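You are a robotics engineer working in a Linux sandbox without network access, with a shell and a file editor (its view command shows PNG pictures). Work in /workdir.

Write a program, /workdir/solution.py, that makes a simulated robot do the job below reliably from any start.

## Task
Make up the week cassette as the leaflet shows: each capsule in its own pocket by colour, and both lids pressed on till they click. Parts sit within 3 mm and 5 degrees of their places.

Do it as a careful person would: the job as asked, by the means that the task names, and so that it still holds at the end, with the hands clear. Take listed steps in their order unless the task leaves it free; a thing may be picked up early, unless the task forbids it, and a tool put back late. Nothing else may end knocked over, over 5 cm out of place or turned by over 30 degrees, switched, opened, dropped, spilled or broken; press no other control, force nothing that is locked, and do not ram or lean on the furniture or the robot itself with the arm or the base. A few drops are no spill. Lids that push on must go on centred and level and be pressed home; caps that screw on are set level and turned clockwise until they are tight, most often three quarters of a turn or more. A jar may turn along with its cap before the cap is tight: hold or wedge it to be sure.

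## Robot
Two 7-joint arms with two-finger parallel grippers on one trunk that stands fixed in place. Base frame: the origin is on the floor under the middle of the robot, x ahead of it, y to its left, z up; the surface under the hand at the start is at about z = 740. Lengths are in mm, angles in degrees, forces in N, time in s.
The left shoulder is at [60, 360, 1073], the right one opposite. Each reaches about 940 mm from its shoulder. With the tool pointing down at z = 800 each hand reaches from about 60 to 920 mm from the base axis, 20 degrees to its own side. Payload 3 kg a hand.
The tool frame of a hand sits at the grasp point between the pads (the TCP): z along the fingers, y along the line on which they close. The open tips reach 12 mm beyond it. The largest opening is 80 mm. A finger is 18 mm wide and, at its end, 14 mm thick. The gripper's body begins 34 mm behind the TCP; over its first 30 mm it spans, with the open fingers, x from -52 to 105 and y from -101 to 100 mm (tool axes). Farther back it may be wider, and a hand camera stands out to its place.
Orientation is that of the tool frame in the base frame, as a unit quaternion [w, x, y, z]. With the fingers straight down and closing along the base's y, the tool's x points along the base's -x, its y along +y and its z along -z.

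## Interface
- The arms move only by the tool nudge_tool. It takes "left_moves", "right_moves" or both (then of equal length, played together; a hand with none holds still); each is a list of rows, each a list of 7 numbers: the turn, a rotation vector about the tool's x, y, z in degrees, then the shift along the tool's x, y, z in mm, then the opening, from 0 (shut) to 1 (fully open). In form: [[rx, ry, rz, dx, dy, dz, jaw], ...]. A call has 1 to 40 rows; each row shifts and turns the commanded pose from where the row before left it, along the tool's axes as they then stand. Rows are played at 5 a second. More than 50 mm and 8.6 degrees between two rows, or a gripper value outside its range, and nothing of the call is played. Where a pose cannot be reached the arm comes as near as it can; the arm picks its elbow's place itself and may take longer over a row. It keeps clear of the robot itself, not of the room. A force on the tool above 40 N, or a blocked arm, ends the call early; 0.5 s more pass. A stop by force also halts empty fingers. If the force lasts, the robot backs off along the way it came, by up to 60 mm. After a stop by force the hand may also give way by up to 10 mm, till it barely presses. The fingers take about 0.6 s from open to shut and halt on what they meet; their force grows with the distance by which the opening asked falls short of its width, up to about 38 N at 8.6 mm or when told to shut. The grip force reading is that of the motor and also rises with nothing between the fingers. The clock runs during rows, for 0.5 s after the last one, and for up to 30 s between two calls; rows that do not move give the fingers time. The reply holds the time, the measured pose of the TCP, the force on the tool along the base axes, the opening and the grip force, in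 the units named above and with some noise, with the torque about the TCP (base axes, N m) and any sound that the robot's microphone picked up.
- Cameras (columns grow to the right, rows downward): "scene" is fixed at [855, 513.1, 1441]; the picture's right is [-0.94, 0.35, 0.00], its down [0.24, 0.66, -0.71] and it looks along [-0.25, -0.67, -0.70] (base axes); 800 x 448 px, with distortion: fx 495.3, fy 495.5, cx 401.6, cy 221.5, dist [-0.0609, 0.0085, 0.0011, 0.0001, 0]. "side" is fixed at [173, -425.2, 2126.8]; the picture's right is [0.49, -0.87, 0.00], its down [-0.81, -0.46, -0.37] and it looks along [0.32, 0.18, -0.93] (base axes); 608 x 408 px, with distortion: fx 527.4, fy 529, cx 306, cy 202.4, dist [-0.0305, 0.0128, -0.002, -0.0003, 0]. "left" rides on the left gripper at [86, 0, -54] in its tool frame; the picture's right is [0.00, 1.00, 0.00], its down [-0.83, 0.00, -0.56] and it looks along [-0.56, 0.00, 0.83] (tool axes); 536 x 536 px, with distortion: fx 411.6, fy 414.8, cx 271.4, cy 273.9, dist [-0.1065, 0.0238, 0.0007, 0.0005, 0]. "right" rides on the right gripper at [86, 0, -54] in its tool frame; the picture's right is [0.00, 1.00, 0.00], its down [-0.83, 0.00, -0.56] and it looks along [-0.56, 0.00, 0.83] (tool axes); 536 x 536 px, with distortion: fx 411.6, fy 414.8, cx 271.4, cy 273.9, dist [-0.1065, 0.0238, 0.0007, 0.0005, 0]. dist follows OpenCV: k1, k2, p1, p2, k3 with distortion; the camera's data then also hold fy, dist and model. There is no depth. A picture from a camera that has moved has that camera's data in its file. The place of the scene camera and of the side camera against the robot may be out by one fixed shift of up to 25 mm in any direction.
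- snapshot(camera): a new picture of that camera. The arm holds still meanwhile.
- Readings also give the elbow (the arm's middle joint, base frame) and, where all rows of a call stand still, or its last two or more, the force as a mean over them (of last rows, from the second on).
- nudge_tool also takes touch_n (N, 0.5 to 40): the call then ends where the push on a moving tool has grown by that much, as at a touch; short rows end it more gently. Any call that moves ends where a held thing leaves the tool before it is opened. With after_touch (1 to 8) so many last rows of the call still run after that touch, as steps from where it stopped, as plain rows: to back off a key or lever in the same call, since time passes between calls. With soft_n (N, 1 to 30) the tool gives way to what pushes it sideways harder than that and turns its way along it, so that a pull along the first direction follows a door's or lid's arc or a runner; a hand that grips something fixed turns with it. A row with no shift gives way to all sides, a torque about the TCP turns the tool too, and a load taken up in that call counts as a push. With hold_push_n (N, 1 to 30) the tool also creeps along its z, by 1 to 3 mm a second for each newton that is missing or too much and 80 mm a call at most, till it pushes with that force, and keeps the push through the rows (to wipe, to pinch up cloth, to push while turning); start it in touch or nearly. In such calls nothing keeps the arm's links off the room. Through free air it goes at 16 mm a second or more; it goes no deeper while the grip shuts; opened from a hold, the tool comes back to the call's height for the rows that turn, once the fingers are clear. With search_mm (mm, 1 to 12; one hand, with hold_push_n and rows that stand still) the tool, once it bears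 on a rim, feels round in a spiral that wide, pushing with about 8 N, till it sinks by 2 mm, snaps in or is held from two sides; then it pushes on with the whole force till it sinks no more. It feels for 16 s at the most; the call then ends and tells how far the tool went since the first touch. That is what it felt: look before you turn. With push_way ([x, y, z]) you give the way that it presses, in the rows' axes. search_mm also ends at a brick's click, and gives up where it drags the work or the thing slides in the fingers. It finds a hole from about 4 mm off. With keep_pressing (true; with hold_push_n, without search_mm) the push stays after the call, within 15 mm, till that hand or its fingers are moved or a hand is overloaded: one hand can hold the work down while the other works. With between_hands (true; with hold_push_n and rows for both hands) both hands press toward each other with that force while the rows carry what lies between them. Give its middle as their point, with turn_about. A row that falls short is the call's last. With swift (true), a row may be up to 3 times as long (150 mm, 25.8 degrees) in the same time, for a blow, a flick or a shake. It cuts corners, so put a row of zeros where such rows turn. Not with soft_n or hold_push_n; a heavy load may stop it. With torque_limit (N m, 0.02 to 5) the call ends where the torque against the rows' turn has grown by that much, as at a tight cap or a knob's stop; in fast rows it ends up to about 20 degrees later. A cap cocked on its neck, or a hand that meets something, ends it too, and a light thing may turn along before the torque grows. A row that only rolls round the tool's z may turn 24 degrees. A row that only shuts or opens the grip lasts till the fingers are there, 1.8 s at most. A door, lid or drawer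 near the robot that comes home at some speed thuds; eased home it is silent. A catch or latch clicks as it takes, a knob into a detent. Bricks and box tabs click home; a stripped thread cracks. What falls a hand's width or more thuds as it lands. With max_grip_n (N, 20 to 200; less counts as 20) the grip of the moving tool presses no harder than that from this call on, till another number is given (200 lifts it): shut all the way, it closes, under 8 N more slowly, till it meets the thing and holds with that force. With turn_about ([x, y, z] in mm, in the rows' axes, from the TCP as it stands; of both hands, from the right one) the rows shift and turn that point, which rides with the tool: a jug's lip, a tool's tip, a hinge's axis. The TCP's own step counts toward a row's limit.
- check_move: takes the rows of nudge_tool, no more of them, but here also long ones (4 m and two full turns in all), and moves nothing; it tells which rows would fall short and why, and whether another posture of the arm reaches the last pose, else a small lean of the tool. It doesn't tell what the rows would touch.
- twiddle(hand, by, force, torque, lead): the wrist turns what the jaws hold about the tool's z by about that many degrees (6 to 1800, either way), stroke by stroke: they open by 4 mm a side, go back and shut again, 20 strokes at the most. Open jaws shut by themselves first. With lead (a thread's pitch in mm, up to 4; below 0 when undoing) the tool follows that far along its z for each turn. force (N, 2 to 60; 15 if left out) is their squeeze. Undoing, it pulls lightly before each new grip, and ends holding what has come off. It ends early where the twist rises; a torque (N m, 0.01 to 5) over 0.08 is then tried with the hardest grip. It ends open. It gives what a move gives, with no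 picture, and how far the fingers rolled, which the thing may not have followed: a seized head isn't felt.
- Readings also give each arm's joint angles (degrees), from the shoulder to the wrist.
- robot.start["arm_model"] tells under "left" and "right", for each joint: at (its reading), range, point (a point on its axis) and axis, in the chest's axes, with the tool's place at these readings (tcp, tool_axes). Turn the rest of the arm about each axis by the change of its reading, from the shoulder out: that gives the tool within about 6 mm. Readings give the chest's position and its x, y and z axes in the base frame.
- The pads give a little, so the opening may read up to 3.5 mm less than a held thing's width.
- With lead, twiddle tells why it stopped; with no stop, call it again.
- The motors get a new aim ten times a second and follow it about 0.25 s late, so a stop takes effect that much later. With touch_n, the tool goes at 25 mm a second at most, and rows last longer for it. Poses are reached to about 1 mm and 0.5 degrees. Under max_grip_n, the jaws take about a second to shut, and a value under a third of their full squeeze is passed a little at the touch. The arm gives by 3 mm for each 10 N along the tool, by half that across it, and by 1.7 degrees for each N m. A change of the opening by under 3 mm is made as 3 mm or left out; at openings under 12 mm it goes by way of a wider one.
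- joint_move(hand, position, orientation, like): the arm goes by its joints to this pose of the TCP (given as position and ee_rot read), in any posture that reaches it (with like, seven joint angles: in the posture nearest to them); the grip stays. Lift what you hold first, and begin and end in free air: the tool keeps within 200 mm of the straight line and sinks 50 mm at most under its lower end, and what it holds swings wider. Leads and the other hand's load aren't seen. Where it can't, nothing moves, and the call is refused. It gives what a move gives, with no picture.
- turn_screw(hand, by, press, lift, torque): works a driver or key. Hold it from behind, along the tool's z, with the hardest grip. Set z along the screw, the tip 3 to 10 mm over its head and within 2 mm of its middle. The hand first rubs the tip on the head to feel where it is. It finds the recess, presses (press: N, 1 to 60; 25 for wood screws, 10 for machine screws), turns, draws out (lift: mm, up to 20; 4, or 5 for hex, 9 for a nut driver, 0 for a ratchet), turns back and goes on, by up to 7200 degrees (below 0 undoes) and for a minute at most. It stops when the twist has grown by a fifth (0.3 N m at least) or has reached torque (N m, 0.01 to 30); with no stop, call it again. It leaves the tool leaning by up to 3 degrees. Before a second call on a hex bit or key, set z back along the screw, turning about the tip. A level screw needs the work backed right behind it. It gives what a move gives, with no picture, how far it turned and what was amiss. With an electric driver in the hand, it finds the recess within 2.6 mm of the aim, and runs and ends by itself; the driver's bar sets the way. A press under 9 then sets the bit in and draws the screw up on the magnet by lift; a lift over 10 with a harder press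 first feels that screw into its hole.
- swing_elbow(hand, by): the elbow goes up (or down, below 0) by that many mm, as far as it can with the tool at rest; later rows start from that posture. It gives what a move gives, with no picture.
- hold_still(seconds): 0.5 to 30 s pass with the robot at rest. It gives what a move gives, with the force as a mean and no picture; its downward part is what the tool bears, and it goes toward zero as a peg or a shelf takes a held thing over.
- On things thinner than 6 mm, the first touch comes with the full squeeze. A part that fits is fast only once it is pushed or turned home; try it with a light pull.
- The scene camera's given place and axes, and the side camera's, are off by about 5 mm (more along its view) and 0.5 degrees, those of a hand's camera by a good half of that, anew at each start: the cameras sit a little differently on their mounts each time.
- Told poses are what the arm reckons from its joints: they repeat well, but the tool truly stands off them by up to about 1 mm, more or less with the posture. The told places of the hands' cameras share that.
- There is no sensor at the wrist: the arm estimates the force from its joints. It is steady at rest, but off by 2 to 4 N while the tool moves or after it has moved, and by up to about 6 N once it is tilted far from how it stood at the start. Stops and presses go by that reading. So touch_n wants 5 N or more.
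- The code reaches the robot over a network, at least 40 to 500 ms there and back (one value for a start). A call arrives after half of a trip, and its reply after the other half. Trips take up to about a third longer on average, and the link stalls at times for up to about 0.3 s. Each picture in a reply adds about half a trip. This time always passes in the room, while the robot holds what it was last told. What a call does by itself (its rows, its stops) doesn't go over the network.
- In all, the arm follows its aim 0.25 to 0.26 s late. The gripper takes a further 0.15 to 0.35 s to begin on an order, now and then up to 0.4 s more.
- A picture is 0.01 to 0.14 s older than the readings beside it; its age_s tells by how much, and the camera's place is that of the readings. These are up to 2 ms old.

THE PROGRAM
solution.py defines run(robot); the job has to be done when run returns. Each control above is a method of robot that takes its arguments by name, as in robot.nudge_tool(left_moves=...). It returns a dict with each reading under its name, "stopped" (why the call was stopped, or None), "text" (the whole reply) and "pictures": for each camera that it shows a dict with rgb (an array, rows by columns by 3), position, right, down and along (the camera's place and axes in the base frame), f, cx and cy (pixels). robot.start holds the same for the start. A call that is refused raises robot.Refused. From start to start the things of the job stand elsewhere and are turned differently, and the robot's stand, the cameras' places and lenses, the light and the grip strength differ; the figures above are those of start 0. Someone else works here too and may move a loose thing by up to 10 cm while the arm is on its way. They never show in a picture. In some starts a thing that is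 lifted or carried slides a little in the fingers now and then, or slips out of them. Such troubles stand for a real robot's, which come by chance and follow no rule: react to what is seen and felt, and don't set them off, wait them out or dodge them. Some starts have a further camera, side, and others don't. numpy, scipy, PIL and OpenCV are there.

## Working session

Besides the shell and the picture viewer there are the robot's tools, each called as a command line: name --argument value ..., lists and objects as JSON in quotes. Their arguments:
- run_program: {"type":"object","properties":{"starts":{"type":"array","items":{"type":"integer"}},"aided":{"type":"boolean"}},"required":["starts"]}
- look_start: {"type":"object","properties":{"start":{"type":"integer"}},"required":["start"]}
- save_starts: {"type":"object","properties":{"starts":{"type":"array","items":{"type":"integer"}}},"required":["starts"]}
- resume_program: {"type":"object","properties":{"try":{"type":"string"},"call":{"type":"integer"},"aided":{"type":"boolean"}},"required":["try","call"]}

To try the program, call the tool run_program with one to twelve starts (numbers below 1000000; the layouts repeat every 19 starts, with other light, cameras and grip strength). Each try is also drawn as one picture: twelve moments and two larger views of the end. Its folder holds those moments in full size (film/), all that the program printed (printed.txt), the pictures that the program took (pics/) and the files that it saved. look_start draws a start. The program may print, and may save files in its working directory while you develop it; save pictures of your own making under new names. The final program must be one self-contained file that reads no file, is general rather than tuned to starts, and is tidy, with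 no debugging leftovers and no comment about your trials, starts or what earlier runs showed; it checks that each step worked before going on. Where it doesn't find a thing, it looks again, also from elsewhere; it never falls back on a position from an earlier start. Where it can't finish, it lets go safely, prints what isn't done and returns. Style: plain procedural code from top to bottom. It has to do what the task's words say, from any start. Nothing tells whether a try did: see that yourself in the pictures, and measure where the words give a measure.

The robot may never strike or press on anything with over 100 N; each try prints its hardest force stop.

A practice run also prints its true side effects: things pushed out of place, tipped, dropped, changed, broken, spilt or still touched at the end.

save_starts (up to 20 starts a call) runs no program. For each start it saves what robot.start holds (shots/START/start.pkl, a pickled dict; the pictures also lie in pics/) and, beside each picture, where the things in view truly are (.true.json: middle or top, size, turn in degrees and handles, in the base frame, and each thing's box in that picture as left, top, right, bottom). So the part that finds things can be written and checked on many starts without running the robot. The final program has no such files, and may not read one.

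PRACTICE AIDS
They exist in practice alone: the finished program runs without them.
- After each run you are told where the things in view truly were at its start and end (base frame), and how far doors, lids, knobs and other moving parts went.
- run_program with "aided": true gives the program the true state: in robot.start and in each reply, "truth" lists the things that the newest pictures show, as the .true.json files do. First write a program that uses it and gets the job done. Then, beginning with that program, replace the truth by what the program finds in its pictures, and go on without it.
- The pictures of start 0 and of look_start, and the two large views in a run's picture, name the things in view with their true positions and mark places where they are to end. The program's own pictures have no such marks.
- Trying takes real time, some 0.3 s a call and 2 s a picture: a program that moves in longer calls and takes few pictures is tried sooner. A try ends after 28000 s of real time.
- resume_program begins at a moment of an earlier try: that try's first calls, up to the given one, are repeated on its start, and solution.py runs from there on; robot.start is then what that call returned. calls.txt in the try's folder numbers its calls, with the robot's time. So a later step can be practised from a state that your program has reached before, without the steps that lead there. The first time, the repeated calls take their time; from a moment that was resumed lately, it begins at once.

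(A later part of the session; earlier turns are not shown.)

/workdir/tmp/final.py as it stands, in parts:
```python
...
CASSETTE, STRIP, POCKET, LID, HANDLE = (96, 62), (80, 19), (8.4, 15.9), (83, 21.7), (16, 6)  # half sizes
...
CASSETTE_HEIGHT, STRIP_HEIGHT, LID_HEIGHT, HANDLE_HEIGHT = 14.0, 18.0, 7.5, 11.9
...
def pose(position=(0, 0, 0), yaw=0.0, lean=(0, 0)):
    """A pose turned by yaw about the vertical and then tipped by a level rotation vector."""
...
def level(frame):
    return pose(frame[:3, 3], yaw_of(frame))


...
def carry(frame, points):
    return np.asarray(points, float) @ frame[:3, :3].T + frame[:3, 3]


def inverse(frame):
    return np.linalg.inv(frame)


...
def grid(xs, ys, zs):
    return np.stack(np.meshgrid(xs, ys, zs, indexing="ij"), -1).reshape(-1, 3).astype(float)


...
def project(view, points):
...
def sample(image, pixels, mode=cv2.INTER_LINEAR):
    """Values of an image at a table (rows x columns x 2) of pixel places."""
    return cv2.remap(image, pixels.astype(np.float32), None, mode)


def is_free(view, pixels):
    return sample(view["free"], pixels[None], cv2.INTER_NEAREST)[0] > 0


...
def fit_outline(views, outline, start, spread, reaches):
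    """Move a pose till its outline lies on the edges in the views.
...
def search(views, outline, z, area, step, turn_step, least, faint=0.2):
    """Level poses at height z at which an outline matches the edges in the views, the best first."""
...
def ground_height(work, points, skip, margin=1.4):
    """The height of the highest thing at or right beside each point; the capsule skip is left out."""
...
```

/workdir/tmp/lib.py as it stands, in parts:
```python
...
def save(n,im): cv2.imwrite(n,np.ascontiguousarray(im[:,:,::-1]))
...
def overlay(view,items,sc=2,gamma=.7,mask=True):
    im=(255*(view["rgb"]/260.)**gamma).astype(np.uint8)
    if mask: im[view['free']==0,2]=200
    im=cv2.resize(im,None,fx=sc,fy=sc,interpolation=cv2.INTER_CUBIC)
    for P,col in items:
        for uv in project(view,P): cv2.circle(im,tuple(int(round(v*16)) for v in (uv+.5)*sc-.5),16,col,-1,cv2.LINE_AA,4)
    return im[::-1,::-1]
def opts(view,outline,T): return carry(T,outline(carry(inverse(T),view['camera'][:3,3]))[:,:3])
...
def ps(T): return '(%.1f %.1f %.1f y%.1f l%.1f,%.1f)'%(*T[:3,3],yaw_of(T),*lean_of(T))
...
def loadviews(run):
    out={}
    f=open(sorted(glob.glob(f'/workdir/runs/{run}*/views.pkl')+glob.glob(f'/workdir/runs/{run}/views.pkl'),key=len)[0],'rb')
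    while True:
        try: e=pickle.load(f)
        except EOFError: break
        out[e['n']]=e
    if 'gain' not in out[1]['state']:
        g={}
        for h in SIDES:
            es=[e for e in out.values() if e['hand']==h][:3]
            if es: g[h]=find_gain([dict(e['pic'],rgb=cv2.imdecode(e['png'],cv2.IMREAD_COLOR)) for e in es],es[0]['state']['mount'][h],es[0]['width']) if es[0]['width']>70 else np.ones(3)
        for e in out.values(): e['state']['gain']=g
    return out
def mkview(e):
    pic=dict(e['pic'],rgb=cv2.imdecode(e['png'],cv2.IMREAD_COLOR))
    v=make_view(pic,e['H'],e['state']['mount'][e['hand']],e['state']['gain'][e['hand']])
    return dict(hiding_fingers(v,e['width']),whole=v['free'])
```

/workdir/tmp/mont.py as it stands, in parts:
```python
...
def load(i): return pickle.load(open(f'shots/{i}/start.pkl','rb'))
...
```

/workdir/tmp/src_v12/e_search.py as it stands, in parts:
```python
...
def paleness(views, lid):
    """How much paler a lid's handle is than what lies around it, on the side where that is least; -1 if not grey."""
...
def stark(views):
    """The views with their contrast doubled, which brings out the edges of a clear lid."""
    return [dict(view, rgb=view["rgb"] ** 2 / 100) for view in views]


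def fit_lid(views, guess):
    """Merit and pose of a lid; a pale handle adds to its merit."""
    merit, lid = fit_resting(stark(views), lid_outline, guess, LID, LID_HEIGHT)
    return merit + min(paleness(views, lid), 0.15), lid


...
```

```bash
cd /workdir; python3 tmp/ev.py runs/040_*; sed -n '/=== lids/,$p' runs/040_start102/log.txt | cut -c1-200 | grep -vE "skew|cassette \(|^stopped|^settle|^capsules|^parts" | sed -E 's/( +#[0-9]+){3,}/ #../' | head -130
```

```text
040_start102 13 capsules, worst 2.1 mm 3 deg  ; mishaps 20 strokes 3 snaps 0 real slips 1 fake 2
040_start103 13 capsules, worst 2.7 mm 2 deg  ; mishaps 3 strokes 2 snaps 2 real slips 0 fake 2
040_start104 13 capsules, worst 2.3 mm 2 deg  ; mishaps 3 strokes 2 snaps 2 real slips 0 fake 2
040_start105 13 capsules, worst 2.8 mm 2 deg  ; mishaps 3 strokes 2 snaps 2 real slips 0 fake 2
040_start106 13 capsules, worst 3.0 mm 1 deg CAPSULE moringa capsule morning4 [ 1.8 -2.5] z758 skew 0 ; mishaps 2 strokes 3 snaps 2 real slips 0 fake 2
040_start107 13 capsules, worst 2.6 mm 1 deg  ; mishaps 3 strokes 1 snaps 2 real slips 0 fake 3
040_start108 13 capsules, worst 2.3 mm 1 deg  ; mishaps 3 strokes 3 snaps 2 real slips 0 fake 3
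040_start109 13 capsules, worst 2.4 mm 1 deg  ; mishaps 3 strokes 4 snaps 2 real slips 0 fake 2
=== lids 874.9
   #92 part (718.7 -375.6 747.9 y90.6 l0.4,-0.7) 1.14 T[671 -146 755 y159 t0]
   #93 part (717.7 -378.3 751.4 y90.3 l-0.1,0.8) 1.01 T[671 -146 755 y159 t0]
grasp (0.5 -0.2 0.3 y0.1 l-0.2,0.2)
   #94 held (-0.5 0.0 -15.2 y0.0 l0.0,-0.2) 0.94 (-1.7 -0.1 -14.2 y-0.1 l-0.3,-0.4) 0.96
FAKE SLIP lid (615.8 -125.3 807.1 y-21.2 l0.1,0.1) 0.0
SET ASIDE (480.0 -60.0 747.5 y0.0 l0.0,0.0)
MISHAP
 #.. lids 1.04(787.6 -381.0 753.3 y90.4 l0.3,4.1) 0.78(565.6 -99.4 765.5 y155.0 l-2.6,-3.9)
   #104 part (788.6 -378.0 748.4 y90.9 l1.4,-0.6) 1.03 T[671 -146 755 y159 t0]
   #105 part (787.5 -379.4 751.7 y90.2 l-0.2,0.5) 1.01 T[671 -146 755 y159 t0]
   #106 part (565.5 -99.9 764.3 y153.6 l-13.2,-3.0) 1.0 T[671 -146 755 y159 t0]
   #107 part (565.3 -99.4 763.0 y153.6 l-13.1,-3.2) 0.82 T[671 -146 755 y159 t0]
confirmed (787.5 -379.4 751.7 y90.2 l-0.2,0.5) (565.3 -99.4 763.0 y153.6 l-13.1,-3.2)
   #108 part (564.8 -100.1 762.8 y153.3 l-15.1,-2.3) 0.95 T[671 -146 755 y159 t0]
   #109 part (565.9 -99.8 764.6 y153.7 l-12.7,-4.2) 0.71 T[671 -146 755 y159 t0]
lids 0.95(564.2 -100.1 762.0 y153.2 l-14.7,-2.2)
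   #110 part (564.4 -99.9 761.9 y153.1 l-15.5,-1.9) 0.89 T[671 -146 755 y159 t0]
   #111 part (565.7 -99.5 763.7 y153.9 l-12.4,-3.9) 0.71 T[671 -146 755 y159 t0]
MISHAP
 #.. lids 1.00(787.8 -380.5 753.6 y89.6 l-0.9,4.1) 0.76(566.0 -99.4 765.3 y152.4 l-9.2,-0.5)
   #121 part (788.8 -375.2 747.9 y90.6 l0.5,-1.0) 1.09 T[671 -146 755 y159 t0]
   #122 part (787.6 -378.0 751.6 y90.3 l-0.2,0.5) 1.02 T[671 -146 755 y159 t0]
   #123 part (565.1 -99.0 763.9 y153.9 l-12.7,-2.3) 1.0 T[671 -146 755 y159 t0]
   #124 part (564.5 -98.7 763.0 y153.6 l-12.6,-3.7) 0.84 T[671 -146 755 y159 t0]
confirmed (787.6 -378.0 751.6 y90.3 l-0.2,0.5) (564.5 -98.7 763.0 y153.6 l-12.6,-3.7)
   #125 part (564.3 -100.1 762.3 y153.1 l-16.7,-0.9) 0.9 T[671 -146 755 y159 t0]
   #126 part (566.1 -99.7 764.7 y153.3 l-13.4,-3.8) 0.65 T[671 -146 755 y159 t0]
lids 0.93(564.5 -100.2 762.3 y153.2 l-15.1,-2.1)
   #127 part (563.9 -99.9 761.6 y153.0 l-14.8,-1.9) 0.93 T[671 -146 755 y159 t0]
   #128 part (566.0 -99.5 764.4 y153.3 l-13.6,-3.6) 0.69 T[671 -146 755 y159 t0]
MISHAP
 #.. lids 1.04(789.2 -381.1 750.4 y90.2 l-0.1,3.1) 0.87(566.9 -100.3 764.8 y154.1 l-13.1,-1.5)
   #138 part (788.6 -375.2 747.7 y90.5 l0.3,-0.7) 1.1 T[671 -146 755 y159 t0]
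   #139 part (787.7 -378.0 751.3 y90.3 l-0.1,0.6) 1.03 T[671 -146 755 y159 t0]
   #140 part (565.2 -99.2 763.6 y153.7 l-13.0,-2.5) 1.02 T[671 -146 755 y159 t0]
   #141 part (565.4 -99.2 762.7 y153.7 l-11.5,-3.9) 0.79 T[671 -146 755 y159 t0]
lids 1.03(565.1 -99.2 763.6 y153.7 l-13.0,-2.5)
   #142 part (564.7 -100.1 762.6 y153.3 l-15.2,-2.0) 0.97 T[671 -146 755 y159 t0]
   #143 part (565.9 -99.7 764.3 y153.7 l-12.9,-3.9) 0.7 T[671 -146 755 y159 t0]
   #144 part (673.8 -152.1 770.0 y-21.8 l2.3,0.6) -0.16 T[671 -146 755 y159 t0]
lids 1.00(567.5 -101.3 757.5 y153.7 l-9.7,-1.3) 0.68(697.3 -66.9 765.1 y-1.0 l0.3,-4.1) 0.67(738.6 -106.1 751.2 y158.8 l-11.0,4.1)
   #145 part (564.3 -99.9 762.4 y153.1 l-16.9,-0.8) 0.84 T[671 -146 755 y159 t0]
   #146 part (565.9 -99.8 764.5 y153.4 l-10.5,-5.2) 0.68 T[671 -146 755 y159 t0]
   #147 part (688.0 -90.4 782.4 y-21.8 l-3.0,-1.6) 0.37 T[693 -90 755 y159 t0]
lids 1.03(566.4 -99.6 762.9 y153.5 l-7.4,-2.7) 0.83(744.0 -108.1 749.9 y158.6 l2.1,-1.4) 0.61(689.3 -214.1 752.1 y159.1 l7.0,-3.1)
   #148 part (563.9 -99.7 761.6 y153.0 l-16.7,-1.0) 0.86 T[671 -146 755 y159 t0]
   #149 part (565.6 -99.6 764.1 y153.7 l-12.6,-4.1) 0.75 T[671 -146 755 y159 t0]
   #150 part (739.5 -106.1 751.6 y-21.4 l0.3,-1.4) 0.79 T[693 -90 755 y159 t0]
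   #151 part (733.9 -104.2 758.1 y-21.5 l-10.9,3.8) 0.78 T[693 -90 755 y159 t0]
confirmed (787.7 -378.0 751.3 y90.3 l-0.1,0.6)
   #152 part (788.6 -375.7 747.8 y90.6 l0.6,-0.7) 1.11 T[671 -146 755 y159 t0]
   #153 part (788.2 -375.5 748.7 y90.8 l1.3,-1.4) 1.05 T[671 -146 755 y159 t0]
grasp (0.2 0.4 1.4 y0.1 l0.1,-0.0)
   #154 held (-0.2 0.0 -16.3 y0.0 l0.0,0.0) 0.58 (-3.7 0.2 -13.2 y-0.1 l0.2,2.2) 0.89
   #155 held (-3.7 0.2 -13.2 y-0.1 l0.2,2.2) 0.94 (-3.7 0.8 -13.8 y-1.0 l0.3,-0.9) 0.8
FAKE SLIP lid (660.1 -143.7 803.0 y-20.9 l-1.0,-2.0) 10.8
SET ASIDE (480.0 -60.0 747.5 y0.0 l0.0,0.0)
off goal right (480.2 -60.0 810.0 y0.0 l0.0,-0.0) (503.7 -70.5 810.1 y-3.1 l0.2,-0.6) [75.6, 31.4, -39.1, 129.0, 39.0, 31.0, 9.3]
MISHAP
CONTORTED [54.8, 10.0, -73.3, 134.5, 14.3, 43.3, -29.0]
now [-18.8, 2.9, 0.3, 134.6, 0.2, 42.7, -18.5] None
 #.. lids 0.80(545.6 -71.8 764.5 y154.8 l-2.7,-6.7)
   #165 part (544.3 -71.5 760.9 y154.9 l-3.8,-8.8) 0.79 T[671 -145 755 y159 t0]
   #166 part (543.5 -70.5 760.1 y155.6 l-5.0,-5.4) 0.8 T[671 -145 755 y159 t0]
lids 0.70(513.1 -71.9 763.3 y156.8 l13.7,-16.1)
   #167 part (675.0 -150.7 751.2 y-20.9 l8.7,-4.2) -0.18 T[671 -145 755 y159 t0]
lids 0.79(694.3 -66.0 767.8 y-1.0 l-1.2,-4.8) 0.72(739.5 -107.6 750.3 y158.9 l7.9,-2.8) 0.62(642.7 -163.1 753.8 y-1.1 l0.5,-3.9) 0.60(577.2 -129.6 777.2 y138.4 l2.3,2.6)
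   #168 part (695.5 -65.7 757.5 y-0.8 l3.9,5.0) 0.48 T[693 -89 755 y159 t0]
   #169 part (688.6 -89.1 772.9 y-20.4 l2.5,5.5) -0.15 T[693 -89 755 y159 t0]
lids 0.82(738.9 -105.7 752.1 y159.1 l1.1,0.8) 0.56(654.2 -163.5 770.3 y2.6 l-0.2,-0.7) 0.53(680.8 -205.2 766.3 y158.1 l-11.1,9.6)
   #170 part (739.4 -106.1 752.3 y-21.0 l3.7,-0.3) 0.87 T[693 -89 755 y159 t0]
   #171 part (732.9 -103.7 760.6 y-20.9 l-4.4,-1.8) 0.75 T[693 -89 755 y159 t0]
confirmed
MISHAP
 #.. lids 0.84(544.3 -70.8 765.6 y154.0 l-7.2,-1.9)
   #181 part (541.4 -69.0 760.5 y154.8 l-1.8,-2.6) 0.67 T[671 -145 755 y159 t0]
   #182 part (542.9 -69.6 759.2 y155.6 l-4.8,-5.7) 0.83 T[671 -145 755 y159 t0]
   #183 part (674.8 -150.8 751.1 y-20.9 l8.2,-4.0) -0.2 T[671 -145 755 y159 t0]
lids 0.72(699.5 -66.8 760.3 y-1.0 l0.9,5.6) 0.70(739.9 -107.6 749.5 y158.9 l1.7,-0.3)
   #184 part (683.8 -88.7 779.7 y-21.2 l5.3,-1.8) -0.15 T[693 -89 755 y159 t0]
lids 0.85(737.5 -105.6 751.8 y159.1 l3.8,0.8) 0.67(623.7 -153.5 754.6 y177.8 l0.1,5.4) 0.55(691.6 -215.2 751.4 y158.8 l5.2,-1.7)
   #185 part (744.9 -108.4 756.0 y-21.7 l-3.9,-1.1) -0.05 T[693 -89 755 y159 t0]
confirmed (542.9 -69.6 759.2 y155.6 l-4.8,-5.7)
   #186 part (539.6 -71.3 755.8 y154.7 l1.5,-4.7) 0.8 T[671 -145 755 y159 t0]
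   #187 part (540.1 -70.5 760.0 y154.5 l-3.1,-3.2) 0.74 T[671 -145 755 y159 t0]
lids 0.79(543.0 -70.7 763.3 y154.2 l-8.5,-0.0)
   #188 part (541.9 -70.7 761.5 y154.6 l-4.9,-2.7) 0.81 T[671 -145 755 y159 t0]
   #189 part (539.0 -69.2 761.3 y154.7 l-5.3,-2.5) 0.69 T[671 -145 755 y159 t0]
MISHAP
 #.. lids 0.82(545.6 -72.1 762.9 y155.0 l-5.7,-6.4)
   #199 part (544.0 -70.3 760.0 y154.2 l-3.3,-8.7) 0.74 T[671 -145 755 y159 t0]
   #200 part (544.0 -70.8 761.1 y154.9 l-5.0,-6.9) 0.83 T[671 -145 755 y159 t0]
   #201 part (665.5 -144.5 778.9 y-22.5 l2.2,2.7) -0.18 T[671 -145 755 y159 t0]
lids 0.72(698.6 -66.8 761.8 y0.3 l1.3,0.6) 0.69(743.3 -109.1 750.3 y158.9 l5.8,-3.6)
CONTORTED [57.8, 11.1, -76.4, 134.3, 15.4, 44.0, -29.7]
now [-20.8, 2.8, 2.4, 134.7, -0.4, 42.6, -18.1] None
   #202 part (687.3 -89.4 781.6 y-20.7 l-4.1,3.0) -0.19 T[693 -89 755 y159 t0]
lids 0.52(656.8 -194.8 771.6 y174.9 l-6.5,7.0)
confirmed (544.0 -70.8 761.1 y154.9 l-5.0,-6.9)
   #203 part (548.9 -73.5 764.7 y154.3 l-6.4,0.6) 0.82 T[671 -145 755 y159 t0]
   #204 part (546.5 -72.8 762.2 y154.6 l-5.5,-1.2) 0.7 T[671 -145 755 y159 t0]
lids 0.85(542.8 -71.4 761.7 y154.7 l-5.9,-4.1)
   #205 part (542.5 -71.1 761.8 y154.6 l-6.0,-2.9) 0.83 T[671 -145 755 y159 t0]
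   #206 part (544.2 -71.3 763.1 y154.8 l-7.9,-3.6) 0.7 T[671 -145 755 y159 t0]
MISHAP
 #.. lids 0.79(545.8 -71.7 763.8 y154.8 l-2.8,-7.3)
   #216 part (541.9 -69.1 757.8 y154.6 l-4.1,-3.9) 0.69 T[671 -145 755 y159 t0]
   #217 part (544.1 -70.9 760.5 y155.5 l-5.4,-5.6) 0.83 T[671 -145 755 y159 t0]
   #218 part (671.2 -148.1 776.8 y-22.9 l2.4,3.5) -0.19 T[671 -145 755 y159 t0]
lids 0.71(574.9 -132.6 763.7 y126.6 l1.6,7.1) 0.69(690.9 -66.9 771.6 y-0.5 l0.4,1.2) 0.56(593.7 -58.5 777.3 y90.0 l4.9,1.7)
   #219 part (690.5 -87.7 760.3 y-21.2 l-12.0,4.7) -0.18 T[693 -89 755 y159 t0]
lids 0.85(740.8 -107.5 753.1 y159.0 l5.5,-0.8) 0.56(696.4 -185.6 747.9 y12.5 l0.1,-0.5)
   #220 part (738.4 -105.4 753.8 y-20.7 l-0.4,2.1) 0.87 T[693 -89 755 y159 t0]
   #221 part (736.4 -104.9 756.1 y-20.7 l-4.3,2.8) 0.79 T[693 -89 755 y159 t0]
confirmed (544.1 -70.9 760.5 y155.5 l-5.4,-5.6)
   #222 part (543.5 -71.0 763.4 y154.7 l-7.3,-0.5) 0.82 T[671 -145 755 y159 t0]
   #223 part (543.0 -71.1 762.3 y154.4 l-7.6,-0.9) 0.72 T[671 -145 755 y159 t0]
lids 0.84(540.7 -70.6 761.0 y154.2 l-3.6,-0.0)
   #224 part (541.6 -70.6 761.3 y154.6 l-4.0,-1.4) 0.85 T[671 -145 755 y159 t0]
   #225 part (547.2 -72.7 762.6 y154.3 l-5.7,1.8) 0.65 T[671 -145 755 y159 t0]
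MISHAP
 #.. lids 0.80(545.7 -71.8 763.7 y153.6 l-4.5,1.5)
   #235 part (539.7 -67.0 755.0 y155.3 l-2.3,-0.1) 0.68 T[671 -145 755 y159 t0]
   #236 part (542.8 -69.7 759.4 y156.0 l-4.5,-5.1) 0.78 T[671 -145 755 y159 t0]
lids 0.62(578.7 -103.5 756.9 y152.9 l-0.1,6.5)
   #237 part (663.1 -142.6 782.6 y-20.8 l1.6,-1.6) -0.19 T[671 -145 755 y159 t0]
lids 0.71(699.4 -66.2 761.3 y-1.0 l0.9,1.7) 0.69(738.3 -107.0 751.5 y159.0 l-0.7,1.1) 0.62(576.6 -134.9 757.1 y124.6 l7.3,-7.7)
   #238 part (698.1 -90.1 754.0 y-21.4 l-1.9,-0.0) -0.18 T[693 -89 755 y159 t0]
lids 0.80(738.2 -105.6 752.0 y159.1 l2.4,1.0) 0.58(693.8 -183.2 751.8 y11.8 l1.6,1.7)
```

View /workdir/runs/040_start102/film.png

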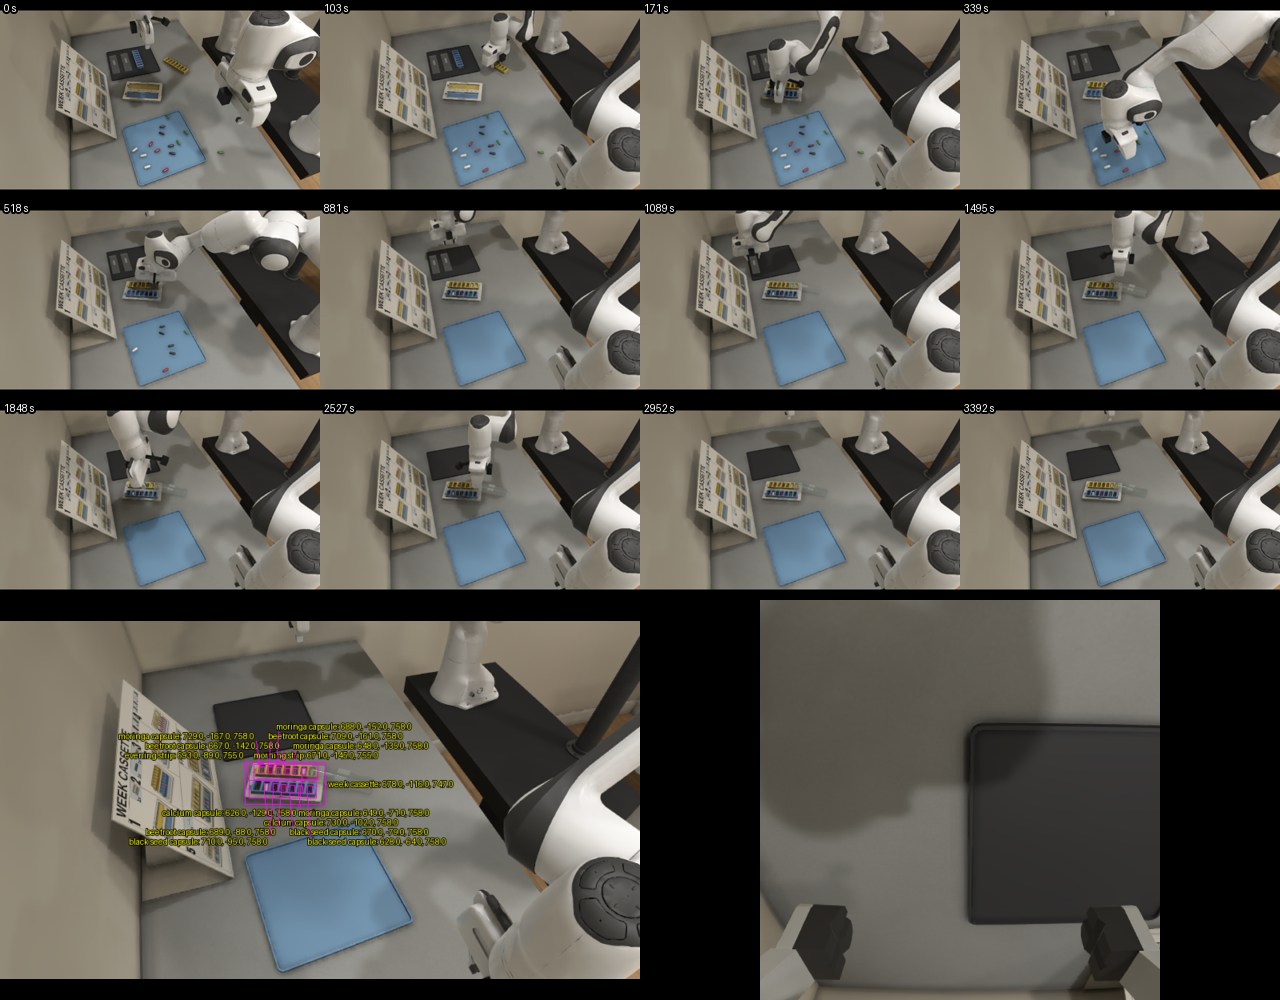

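```bash
cd /workdir; cat > tmp/t1.py <<'E'
exec(open('/workdir/tmp/lib.py').read())
E=loadviews('040_start102')
ims=[]
for ns,g in (((106,107),pose((565.3,-99.4,763),153.6,(-13.1,-3.2))),((108,109),pose((565.3,-99.4,763),153.6,(-13.1,-3.2))),((165,166),pose((543.5,-70.5,760.1),155.6,(-5,-5.4)))):
    V=[mkview(E[n]) for n in ns]
    m,l=fit_lid(V,level(g)); print(ns,round(m,2),ps(l),'pale',paleness(V,l),[round(fit_outline(stark([v]),lid_outline,l,(.05,)*6,(1,))[1],2) for v in V],[round(paleness([v],l),2) for v in V])
    ims.append(np.vstack([overlay(v,[(opts(v,lid_outline,l)[::2],(255,0,0))],sc=1.2,mask=False) for v in V]))
save('/workdir/tmp/o.png',np.hstack(ims))
E
time python3 tmp/t1.py; sed -n 120,138p src/e_search.py
```

```text
(106, 107) 0.81 (565.1 -99.4 762.7 y153.7 l-11.9,-3.6) pale -0.076952934 [np.float64(0.94), np.float64(0.89)] [np.float32(0.13), np.float32(-0.3)]
(108, 109) 0.71 (565.8 -99.7 764.1 y153.7 l-12.9,-3.8) pale -0.059120893 [np.float64(0.81), np.float64(0.82)] [np.float32(0.11), np.float32(-0.32)]
(165, 166) 0.81 (543.5 -70.2 759.2 y155.5 l-4.7,-5.9) pale 0.037273645 [np.float64(0.75), np.float64(0.82)] [np.float32(0.0), np.float32(-0.01)]

    best = (1.2 if seated else 0.8, None)
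    for guess in search(views, cassette_outline, TABLE + CASSETTE_HEIGHT, area, 1.5, 3, 0.2)[:4]:
        for start in (guess, guess @ pose(yaw=180)):
            bays = [strip_colour(views, start @ pose((0, y, 0))) for y in ROWS.values()]
            matches = sum(bay == name for bay, name in zip(bays, ROWS))
            if matches and matches + bays.count(None) == len(ROWS):
                frame, share, _ = fit_outline(views, outline, start, (5, 5, 1, 0.1, 0.1, 3), (5, 3, 2, 1.5))
                merit = share + 0.2 * matches + relief(views, [frame @ seat_of(name) for name in seated])
                DBS.setdefault('cm', []).append((round(merit, 2), frame))  #DBG
                best = max(best, (merit, frame), key=merit_of)
    return best[1]


def sunk(frame, half, height):
    """How far the lowest corner of a box lies under the table's top."""
    return TABLE - carry(frame, grid((-half[0], half[0]), (-half[1], half[1]), -height))[:, 2].min()


real	0m2.990s
user	0m2.768s
sys	0m0.208s
```

View /workdir/tmp/o.png

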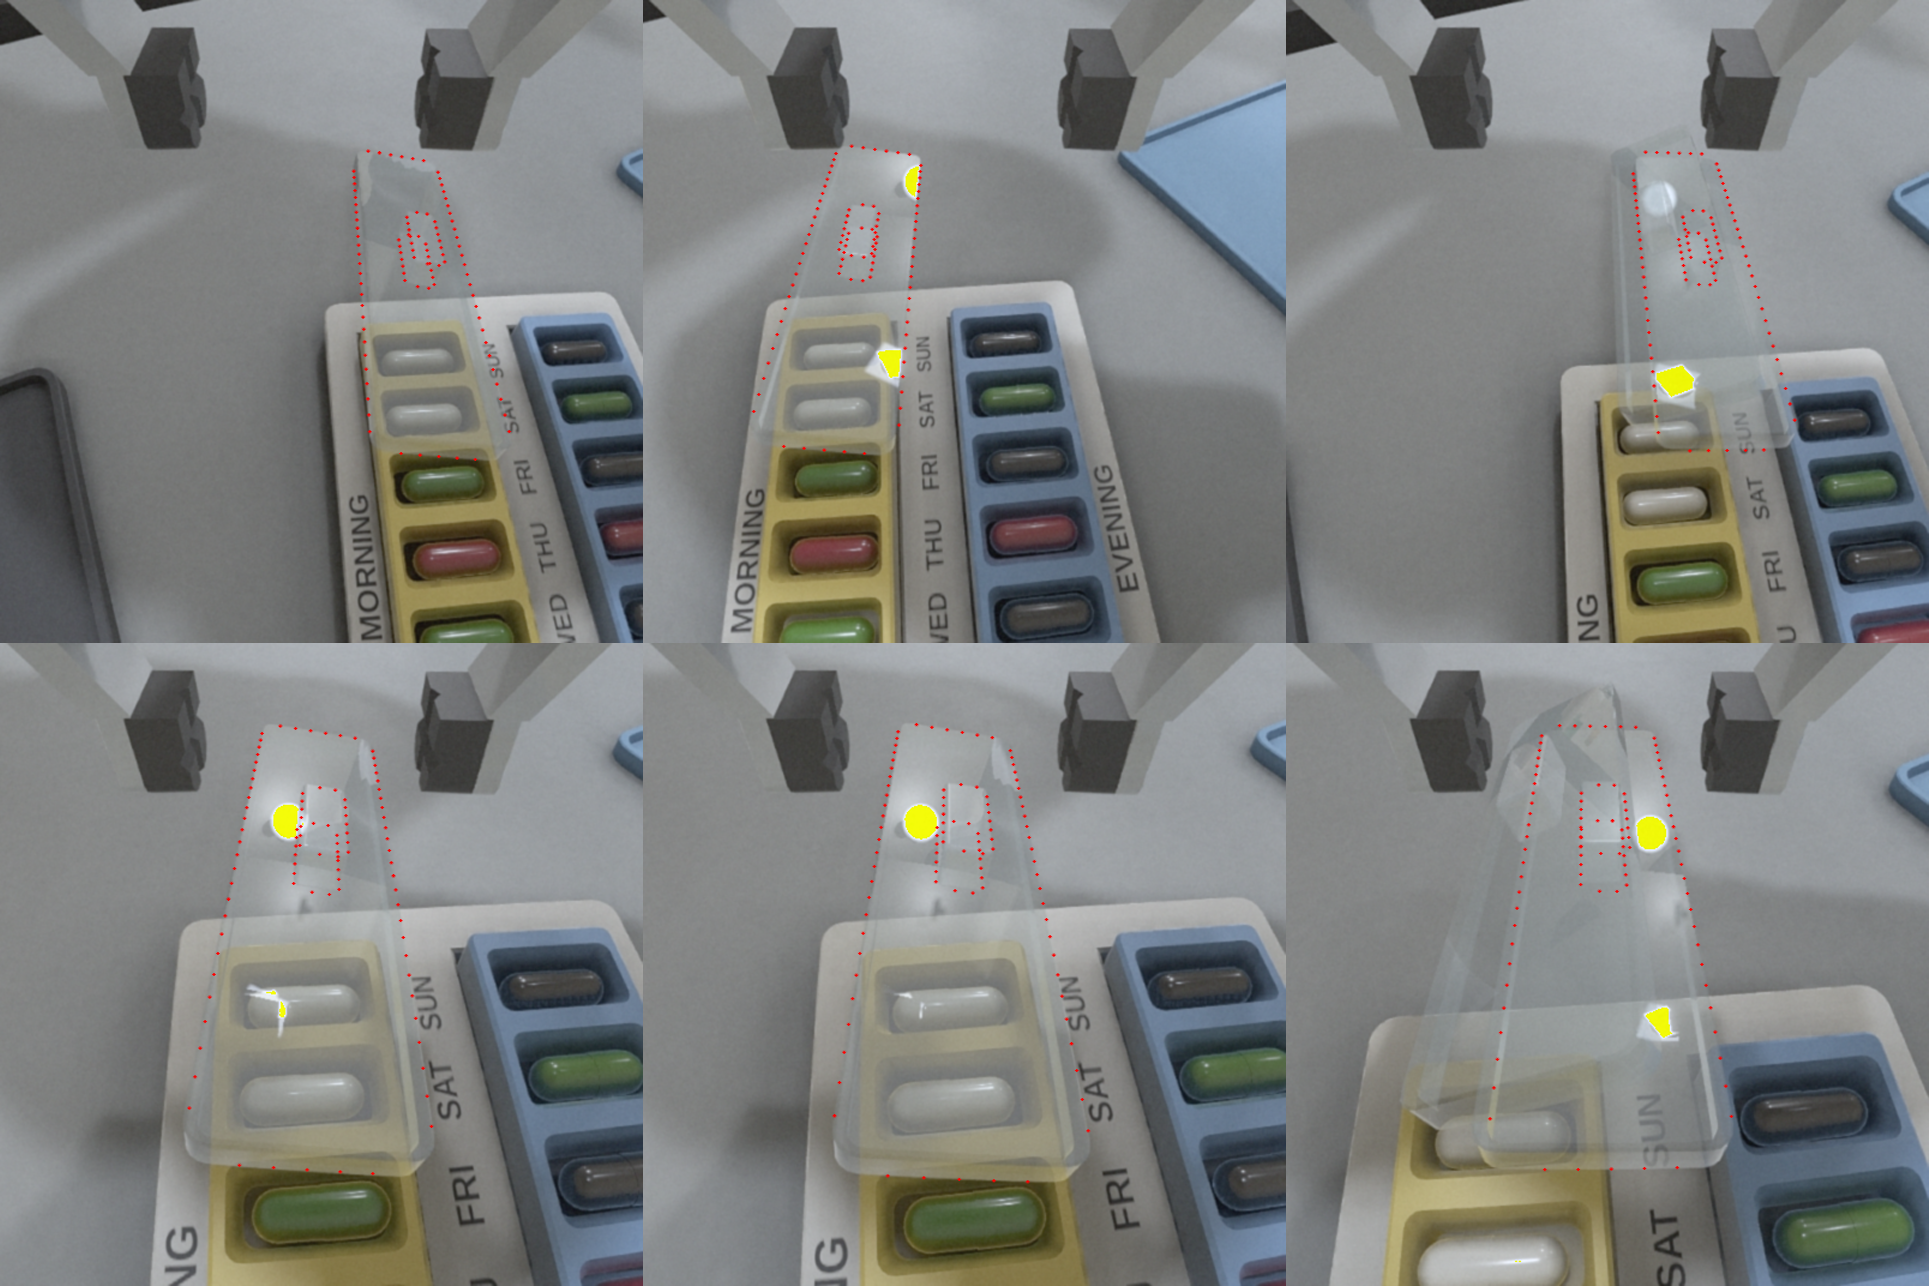

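```bash
cd /workdir; grep -n "def ground_height" -A32 src/*.py; cat > tmp/t3.py <<'E'
exec(open('/workdir/tmp/lib.py').read())
import re
def pale_views(views, lid):
    xs, ys, z = np.arange(-12, 13, 3), np.arange(-3, 4, 1.5), HANDLE_HEIGHT / 2
    out=[]
    for view in views:
        eye = carry(inverse(lid), view["camera"][:3, 3])
        x, y = np.abs(eye[:2]) / eye[2] * z + HANDLE + 2.5
        parts = [grid(xs, ys, z), grid(xs, y, z), grid(xs, -y, z), grid(x, ys, z), grid(-x, ys, z)]
        pixels = [project(view, carry(lid, part)) for part in parts]
        if is_free(view, np.vstack(pixels)).all():
            core, *sides = [np.log(sample(view["rgb"], part[None])[0]) for part in pixels]
            out.append((round(float(min(core.min(axis=1).mean() - side.min(axis=1).mean() for side in sides)),2), round(float(np.ptp(core, axis=1).mean()),2), int(np.exp(np.vstack(sides).min(axis=1).max()))))
    return out
rows=[]
for f in sorted(glob.glob('/workdir/runs/0[34][0-9]*/log.txt')):
    run=f.split('/')[3]
    if run<'035' or not os.path.exists(f'/workdir/runs/{run}/views.pkl'): continue
    t=open(f).read()
    if '=== lids' not in t: continue
    L=t[t.index('=== lids'):].splitlines()
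    E=None; prev=None
    for i,l in enumerate(L):
        m=re.search(r'#(\d+) part \((\S+) (\S+) (\S+) y(\S+) l(\S+),(\S+)\) (\S+)',l)
        if not m: prev=None; continue
        n=int(m.group(1)); p=list(map(float,m.groups()[1:]))
        if prev and prev[0]==n-1 and prev[1]>=0.55:
            E=E or loadviews(run)
            V=[mkview(E[k]) for k in (n-1,n)]; T=pose(p[:3],p[3],p[4:6]); st=E[n]['state']
            w=dict(st,capsules=[],lids=[],strips={})
            P=carry(T,grid(np.arange(-80,81,8),np.arange(-18,19,6),0))
            pen=np.max(ground_height(w,P,None,0)-P[:,2])
            ok=L[i+1].startswith('grasp') and not L[i+2].startswith('width')
            rows.append((p[6],run,n,ok,ps(T),round(pen,1),round(fit_outline(stark(V),lid_outline,T,(.05,)*6,(1,))[1],2),pale_views(V,T)))
            prev=None
        else: prev=(n,p[6])
pickle.dump(rows,open('/workdir/tmp/lidrows.pkl','wb'))
rows.sort(key=lambda r:r[0]); seen=set()
for r in rows:
    key=(r[1],r[4][:3],round(r[0],1))
    if r[0]<0.95 and key not in seen: print(*r)
    seen.add(key)
print('real pen', sorted(r[5] for r in rows if r[3])[-8:], len(rows))
E
time python3 tmp/t3.py
```

```text
src/i_caps.py:9:def ground_height(work, points, skip, margin=1.4):
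src/i_caps.py-10-    """The height of the highest thing at or right beside each point; the capsule skip is left out."""
src/i_caps.py-11-    height = np.full(points.shape[:-1], TABLE)
src/i_caps.py-12-    if work["mat"] is not None:
src/i_caps.py-13-        distance = box_distance(work["mat"], np.subtract(MAT, 10), points) - 10
src/i_caps.py-14-        height[distance < margin] = TABLE + RIM_HEIGHT
src/i_caps.py-15-        height[distance < -RIM_WIDTH - margin] = TABLE + MAT_FLOOR
src/i_caps.py-16-    boxes = footprints(work) + [(work["cassette"] @ seat_of(name), STRIP) for name in work["seated"]]
src/i_caps.py-17-    boxes += [(raised(lid, HANDLE_HEIGHT), HANDLE) for lid in work["lids"]]
src/i_caps.py-18-    for frame, half in boxes:
src/i_caps.py-19-        height = np.maximum(height, np.where(box_distance(frame, half, points) < margin, frame[2, 3], 0))
src/i_caps.py-20-    low, high = points.reshape(-1, 3).min(axis=0) - 20, points.reshape(-1, 3).max(axis=0) + 20
src/i_caps.py-21-    for other in work["capsules"]:
src/i_caps.py-22-        if other is not skip and np.all((low < other["pose"][:3, 3])[:2] & (other["pose"][:3, 3] < high)[:2]):
src/i_caps.py-23-            near = capsule_distance(other["pose"], points) < margin + 1
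src/i_caps.py-24-            height = np.maximum(height, np.where(near, other["pose"][2, 3] + CAPSULE_RADIUS, 0))
src/i_caps.py-25-    return height
src/i_caps.py-26-
src/i_caps.py-27-
src/i_caps.py-28-def finger_soles(shut, opening):
src/i_caps.py-29-    """Points of the fingers' ends on their way between two openings, in the frame of the hand."""
src/i_caps.py-30-    reach = np.linspace(shut / 2, opening / 2 + FINGER_THICKNESS, 9)
src/i_caps.py-31-    return grid(np.linspace(-0.5, 0.5, 5) * FINGER_WIDTH, np.concatenate([reach, -reach]), -FINGER_TIP)
src/i_caps.py-32-
src/i_caps.py-33-
src/i_caps.py-34-def plan_grasp(work, hand, capsule, near_yaw=None):
src/i_caps.py-35-    """The best way to take a capsule past the rim and its neighbours: by its sides and deep, where there is room.
src/i_caps.py-36-
src/i_caps.py-37-    Returns its cost, the hand's pose and the opening.
src/i_caps.py-38-    """
src/i_caps.py-39-    centre, options = capsule["pose"][:3, 3], []
src/i_caps.py-40-    misses = [yaw_of(miss) for other, miss in work["misses"]
src/i_caps.py-41-              if other == hand and np.linalg.norm(miss[:2, 3] - centre[:2]) < 12]
0.4 040_start102 424 False (722.3 -104.4 772.6 y-22.5 l2.2,-0.5) -7.7 0.64 [(-0.23, 0.24, 83), (-0.23, 0.24, 109)]
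0.58 038_start90 132 False (821.2 -406.4 777.7 y87.4 l2.8,-19.5) -26.7 0.62 [(0.03, 0.07, 128), (-0.24, 0.06, 147)]
0.6 038_start97 277 False (676.2 -537.0 758.8 y-1.7 l3.7,4.4) -11.4 0.62 [(-0.01, 0.03, 45), (-0.03, 0.03, 48)]
0.62 040_start102 288 False (591.8 -143.9 760.9 y153.4 l-1.1,5.7) 11.4 0.5 [(0.21, 0.05, 116), (0.07, 0.02, 140)]
0.63 039_start97 11 False (643.9 -145.2 756.5 y114.6 l0.4,-3.9) 9.6 0.62 [(0.04, 0.15, 115), (-0.0, 0.16, 105)]
0.64 040_start102 327 False (541.3 -70.3 761.1 y154.5 l-9.7,-0.2) -3.4 0.67 [(0.1, 0.09, 122), (-0.1, 0.08, 205)]
0.65 040_start102 126 False (566.1 -99.7 764.7 y153.3 l-13.4,-3.8) -2.8 0.76 [(0.11, 0.07, 129), (-0.35, 0.07, 228)]
0.65 040_start102 225 False (547.2 -72.7 762.6 y154.3 l-5.7,1.8) 0.9 0.66 [(0.1, 0.09, 123), (-0.13, 0.08, 203)]
0.65 040_start107 104 False (708.1 -576.5 747.3 y95.6 l1.0,-1.1) -5.7 0.53 [(0.37, 0.1, 95), (-0.05, 0.05, 58)]
0.66 037_start87 114 False (764.2 -486.6 749.4 y89.0 l0.8,-0.5) -8.1 0.51 [(0.36, 0.09, 136), (-0.02, 0.05, 71)]
0.67 037_start88 134 False (776.5 -570.5 748.9 y95.4 l1.0,-1.0) -7.3 0.52 [(0.4, 0.1, 85), (-0.02, 0.06, 51)]
0.67 040_start102 312 False (538.9 -69.2 761.2 y154.5 l-6.8,-1.6) -2.6 0.65 [(0.08, 0.09, 116), (-0.03, 0.09, 190)]
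0.68 038_start97 161 False (642.3 -138.8 768.4 y114.4 l3.5,-8.8) -1.3 0.6 [(0.05, 0.2, 179), (0.09, 0.19, 156)]
0.68 040_start102 411 False (735.9 -105.2 758.9 y-20.8 l-0.6,-2.2) 9.2 0.66 [(-0.01, 0.28, 92), (-0.05, 0.22, 103)]
0.72 035_start75 143 False (752.4 -507.5 749.0 y91.4 l1.0,-0.5) -7.5 0.56 [(0.38, 0.1, 89), (-0.02, 0.05, 48)]
0.73 038_start97 297 False (651.0 -167.6 757.1 y115.0 l3.2,-5.5) 9.6 0.74 [(0.01, 0.19, 119), (0.03, 0.15, 103)]
0.75 040_start102 149 False (565.6 -99.6 764.1 y153.7 l-12.6,-4.1) -3.3 0.84 [(0.09, 0.07, 123), (-0.34, 0.06, 230)]
0.75 040_start102 171 False (732.9 -103.7 760.6 y-20.9 l-4.4,-1.8) 9.5 0.67 [(0.1, 0.26, 102), (0.08, 0.26, 100)]
0.76 040_start102 422 False (548.7 -72.8 760.4 y155.5 l-4.1,-5.8) -4.2 0.75 [(-0.03, 0.1, 140), (0.02, 0.08, 154)]
0.78 040_start102 333 False (742.1 -107.1 753.3 y-21.5 l-14.0,5.6) 14.1 0.69 [(0.01, 0.25, 91), (0.16, 0.25, 102)]
0.79 040_start108 113 False (756.7 -452.4 748.3 y85.2 l0.6,-1.4) -6.9 0.64 [(0.41, 0.09, 92), (0.03, 0.06, 100)]
0.81 040_start102 258 False (719.9 -100.8 770.2 y-20.5 l3.6,6.3) -0.3 0.66 [(0.02, 0.28, 94), (0.1, 0.29, 91)]
0.85 040_start102 256 False (726.6 -102.1 763.0 y-22.4 l13.2,0.1) 8.9 0.74 [(0.16, 0.29, 98), (0.16, 0.3, 104)]
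0.87 040_start102 304 False (543.6 -70.4 760.1 y155.7 l-4.7,-5.8) -3.7 0.82 [(-0.02, 0.1, 145), (0.06, 0.08, 138)]
0.88 037_start94 174 False (672.0 -219.2 763.8 y147.9 l8.9,-3.7) 5.9 0.72 [(0.23, 0.11, 132), (0.04, 0.11, 234)]
0.9 035_start73 153 False (669.7 -139.8 763.1 y82.4 l-2.6,-0.0) 5.9 0.77 [(0.19, 0.08, 114), (0.16, 0.08, 118)]
0.91 039_start97 13 False (673.9 -178.9 770.1 y112.8 l-2.6,11.3) -3.1 0.86 [(0.09, 0.1, 134), (0.06, 0.11, 134)]
0.92 035_start74 191 True (663.8 -193.2 758.4 y-9.4 l33.7,-5.7) -7.0 0.85 [(0.2, 0.08, 123), (0.24, 0.07, 115)]
0.92 037_start95 197 True (599.4 -225.5 768.2 y52.0 l3.4,-4.0) -2.4 0.8 [(0.18, 0.12, 104), (0.19, 0.12, 104)]
0.92 040_start104 157 True (720.6 -409.1 755.6 y88.3 l-3.4,-0.1) -10.8 0.78 [(0.26, 0.06, 106), (0.22, 0.06, 118)]
0.92 040_start105 87 False (709.6 -451.4 749.2 y94.6 l0.7,-0.3) -8.1 0.77 [(0.41, 0.08, 89), (-0.05, 0.04, 55)]
0.94 035_start75 279 True (612.1 -253.7 769.2 y-31.2 l-1.3,-2.0) -1.8 0.9 [(0.04, 0.07, 126), (0.04, 0.08, 123)]
0.94 036_start78 89 True (772.7 -422.4 752.8 y89.6 l-0.5,-0.6) -11.9 0.78 [(0.42, 0.06, 78), (0.44, 0.07, 70)]
real pen [np.float64(-2.4), np.float64(-2.1), np.float64(-1.8), np.float64(-1.3), np.float64(-1.0), np.float64(-0.3), np.float64(2.3), np.float64(3.0)] 261
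real	0m12.796s
user	0m7.821s
sys	0m2.434s
```

```bash
cd /workdir; python3 - <<'E'
import pickle
rows=pickle.load(open('/workdir/tmp/lidrows.pkl','rb'))
r=[(max(p[1] for p in x[7]),x[0],x[1],x[2],x[4]) for x in rows if x[0]>=0.9 and x[7]]
r.sort(reverse=True)
for x in r[:8]: print(x)
E
grep -A4 "#86 part" runs/040_start105/log.txt | cut -c1-200;  grep -A6 "#112 part" runs/040_start108/log.txt | cut -c1-200; grep -B2 -A3 "#132 part" runs/038_start90/log.txt | cut -c1-200
```

```text
(0.17, 1.1, '038_start101', 178, '(679.0 0.3 751.0 y0.2 l0.5,-0.2)')
(0.16, 1.06, '040_start107', 167, '(633.1 -50.3 751.6 y-0.4 l0.3,0.3)')
(0.13, 1.05, '037_start91', 185, '(735.2 -350.6 751.1 y83.0 l-0.1,0.3)')
(0.13, 1.01, '037_start91', 134, '(734.8 -351.4 751.2 y82.7 l-0.0,0.8)')
(0.13, 1.0, '037_start91', 160, '(735.0 -350.7 750.8 y82.7 l-0.2,0.6)')
(0.12, 1.04, '038_start100', 137, '(752.3 -295.2 751.1 y93.5 l0.0,-0.6)')
(0.12, 1.04, '037_start94', 185, '(679.6 -224.5 769.6 y-32.0 l0.9,2.7)')
(0.12, 1.04, '037_start91', 190, '(804.4 -359.7 751.1 y82.7 l0.1,0.2)')
   #86 part (710.0 -449.6 747.6 y94.4 l1.0,-0.5) 1.1 T[612 -175 755 y179 t0]
   #87 part (709.6 -451.4 749.2 y94.6 l0.7,-0.3) 0.92 T[612 -175 755 y179 t0]
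grasp (-0.0 -0.2 -0.1 y-0.4 l-0.2,0.1)
width 0.0
MISHAP
   #112 part (756.5 -454.9 748.4 y85.5 l1.6,-1.5) 0.97 T[590 -173 755 y-30 t0]
   #113 part (756.7 -452.4 748.3 y85.2 l0.6,-1.4) 0.79 T[590 -173 755 y-30 t0]
lids 1.08(757.0 -452.1 747.7 y85.1 l0.7,-1.8) 1.07(685.3 -448.7 751.1 y84.7 l-0.3,-0.6) 0.50(642.7 -527.9 765.8 y89.2 l1.3,13.8)
   #114 part (759.6 -461.1 765.6 y85.4 l7.0,-0.6) 0.37 T[590 -173 755 y-30 t0]
   #115 part (684.8 -446.7 748.2 y84.3 l0.8,0.6) 1.11 T[590 -173 755 y-30 t0]
   #116 part (685.5 -448.9 751.5 y84.8 l-0.1,-0.5) 1.03 T[590 -173 755 y-30 t0]
   #117 part (685.0 -449.2 749.0 y84.1 l1.5,0.4) 1.07 T[590 -173 755 y-30 t0]
=== lids 1002.9
   #131 part (819.9 -399.1 768.7 y86.8 l-0.6,16.1) 0.63 T[741 -115 755 y148 t0]
   #132 part (821.2 -406.4 777.7 y87.4 l2.8,-19.5) 0.58 T[741 -115 755 y148 t0]
   #133 part (828.6 -393.8 749.6 y87.8 l0.6,-0.5) 1.04 T[741 -115 755 y148 t0]
   #134 part (828.3 -392.7 750.7 y87.5 l-0.2,0.2) 1.04 T[741 -115 755 y148 t0]
grasp (-0.8 -0.3 1.0 y-0.3 l-0.0,-0.1)
```

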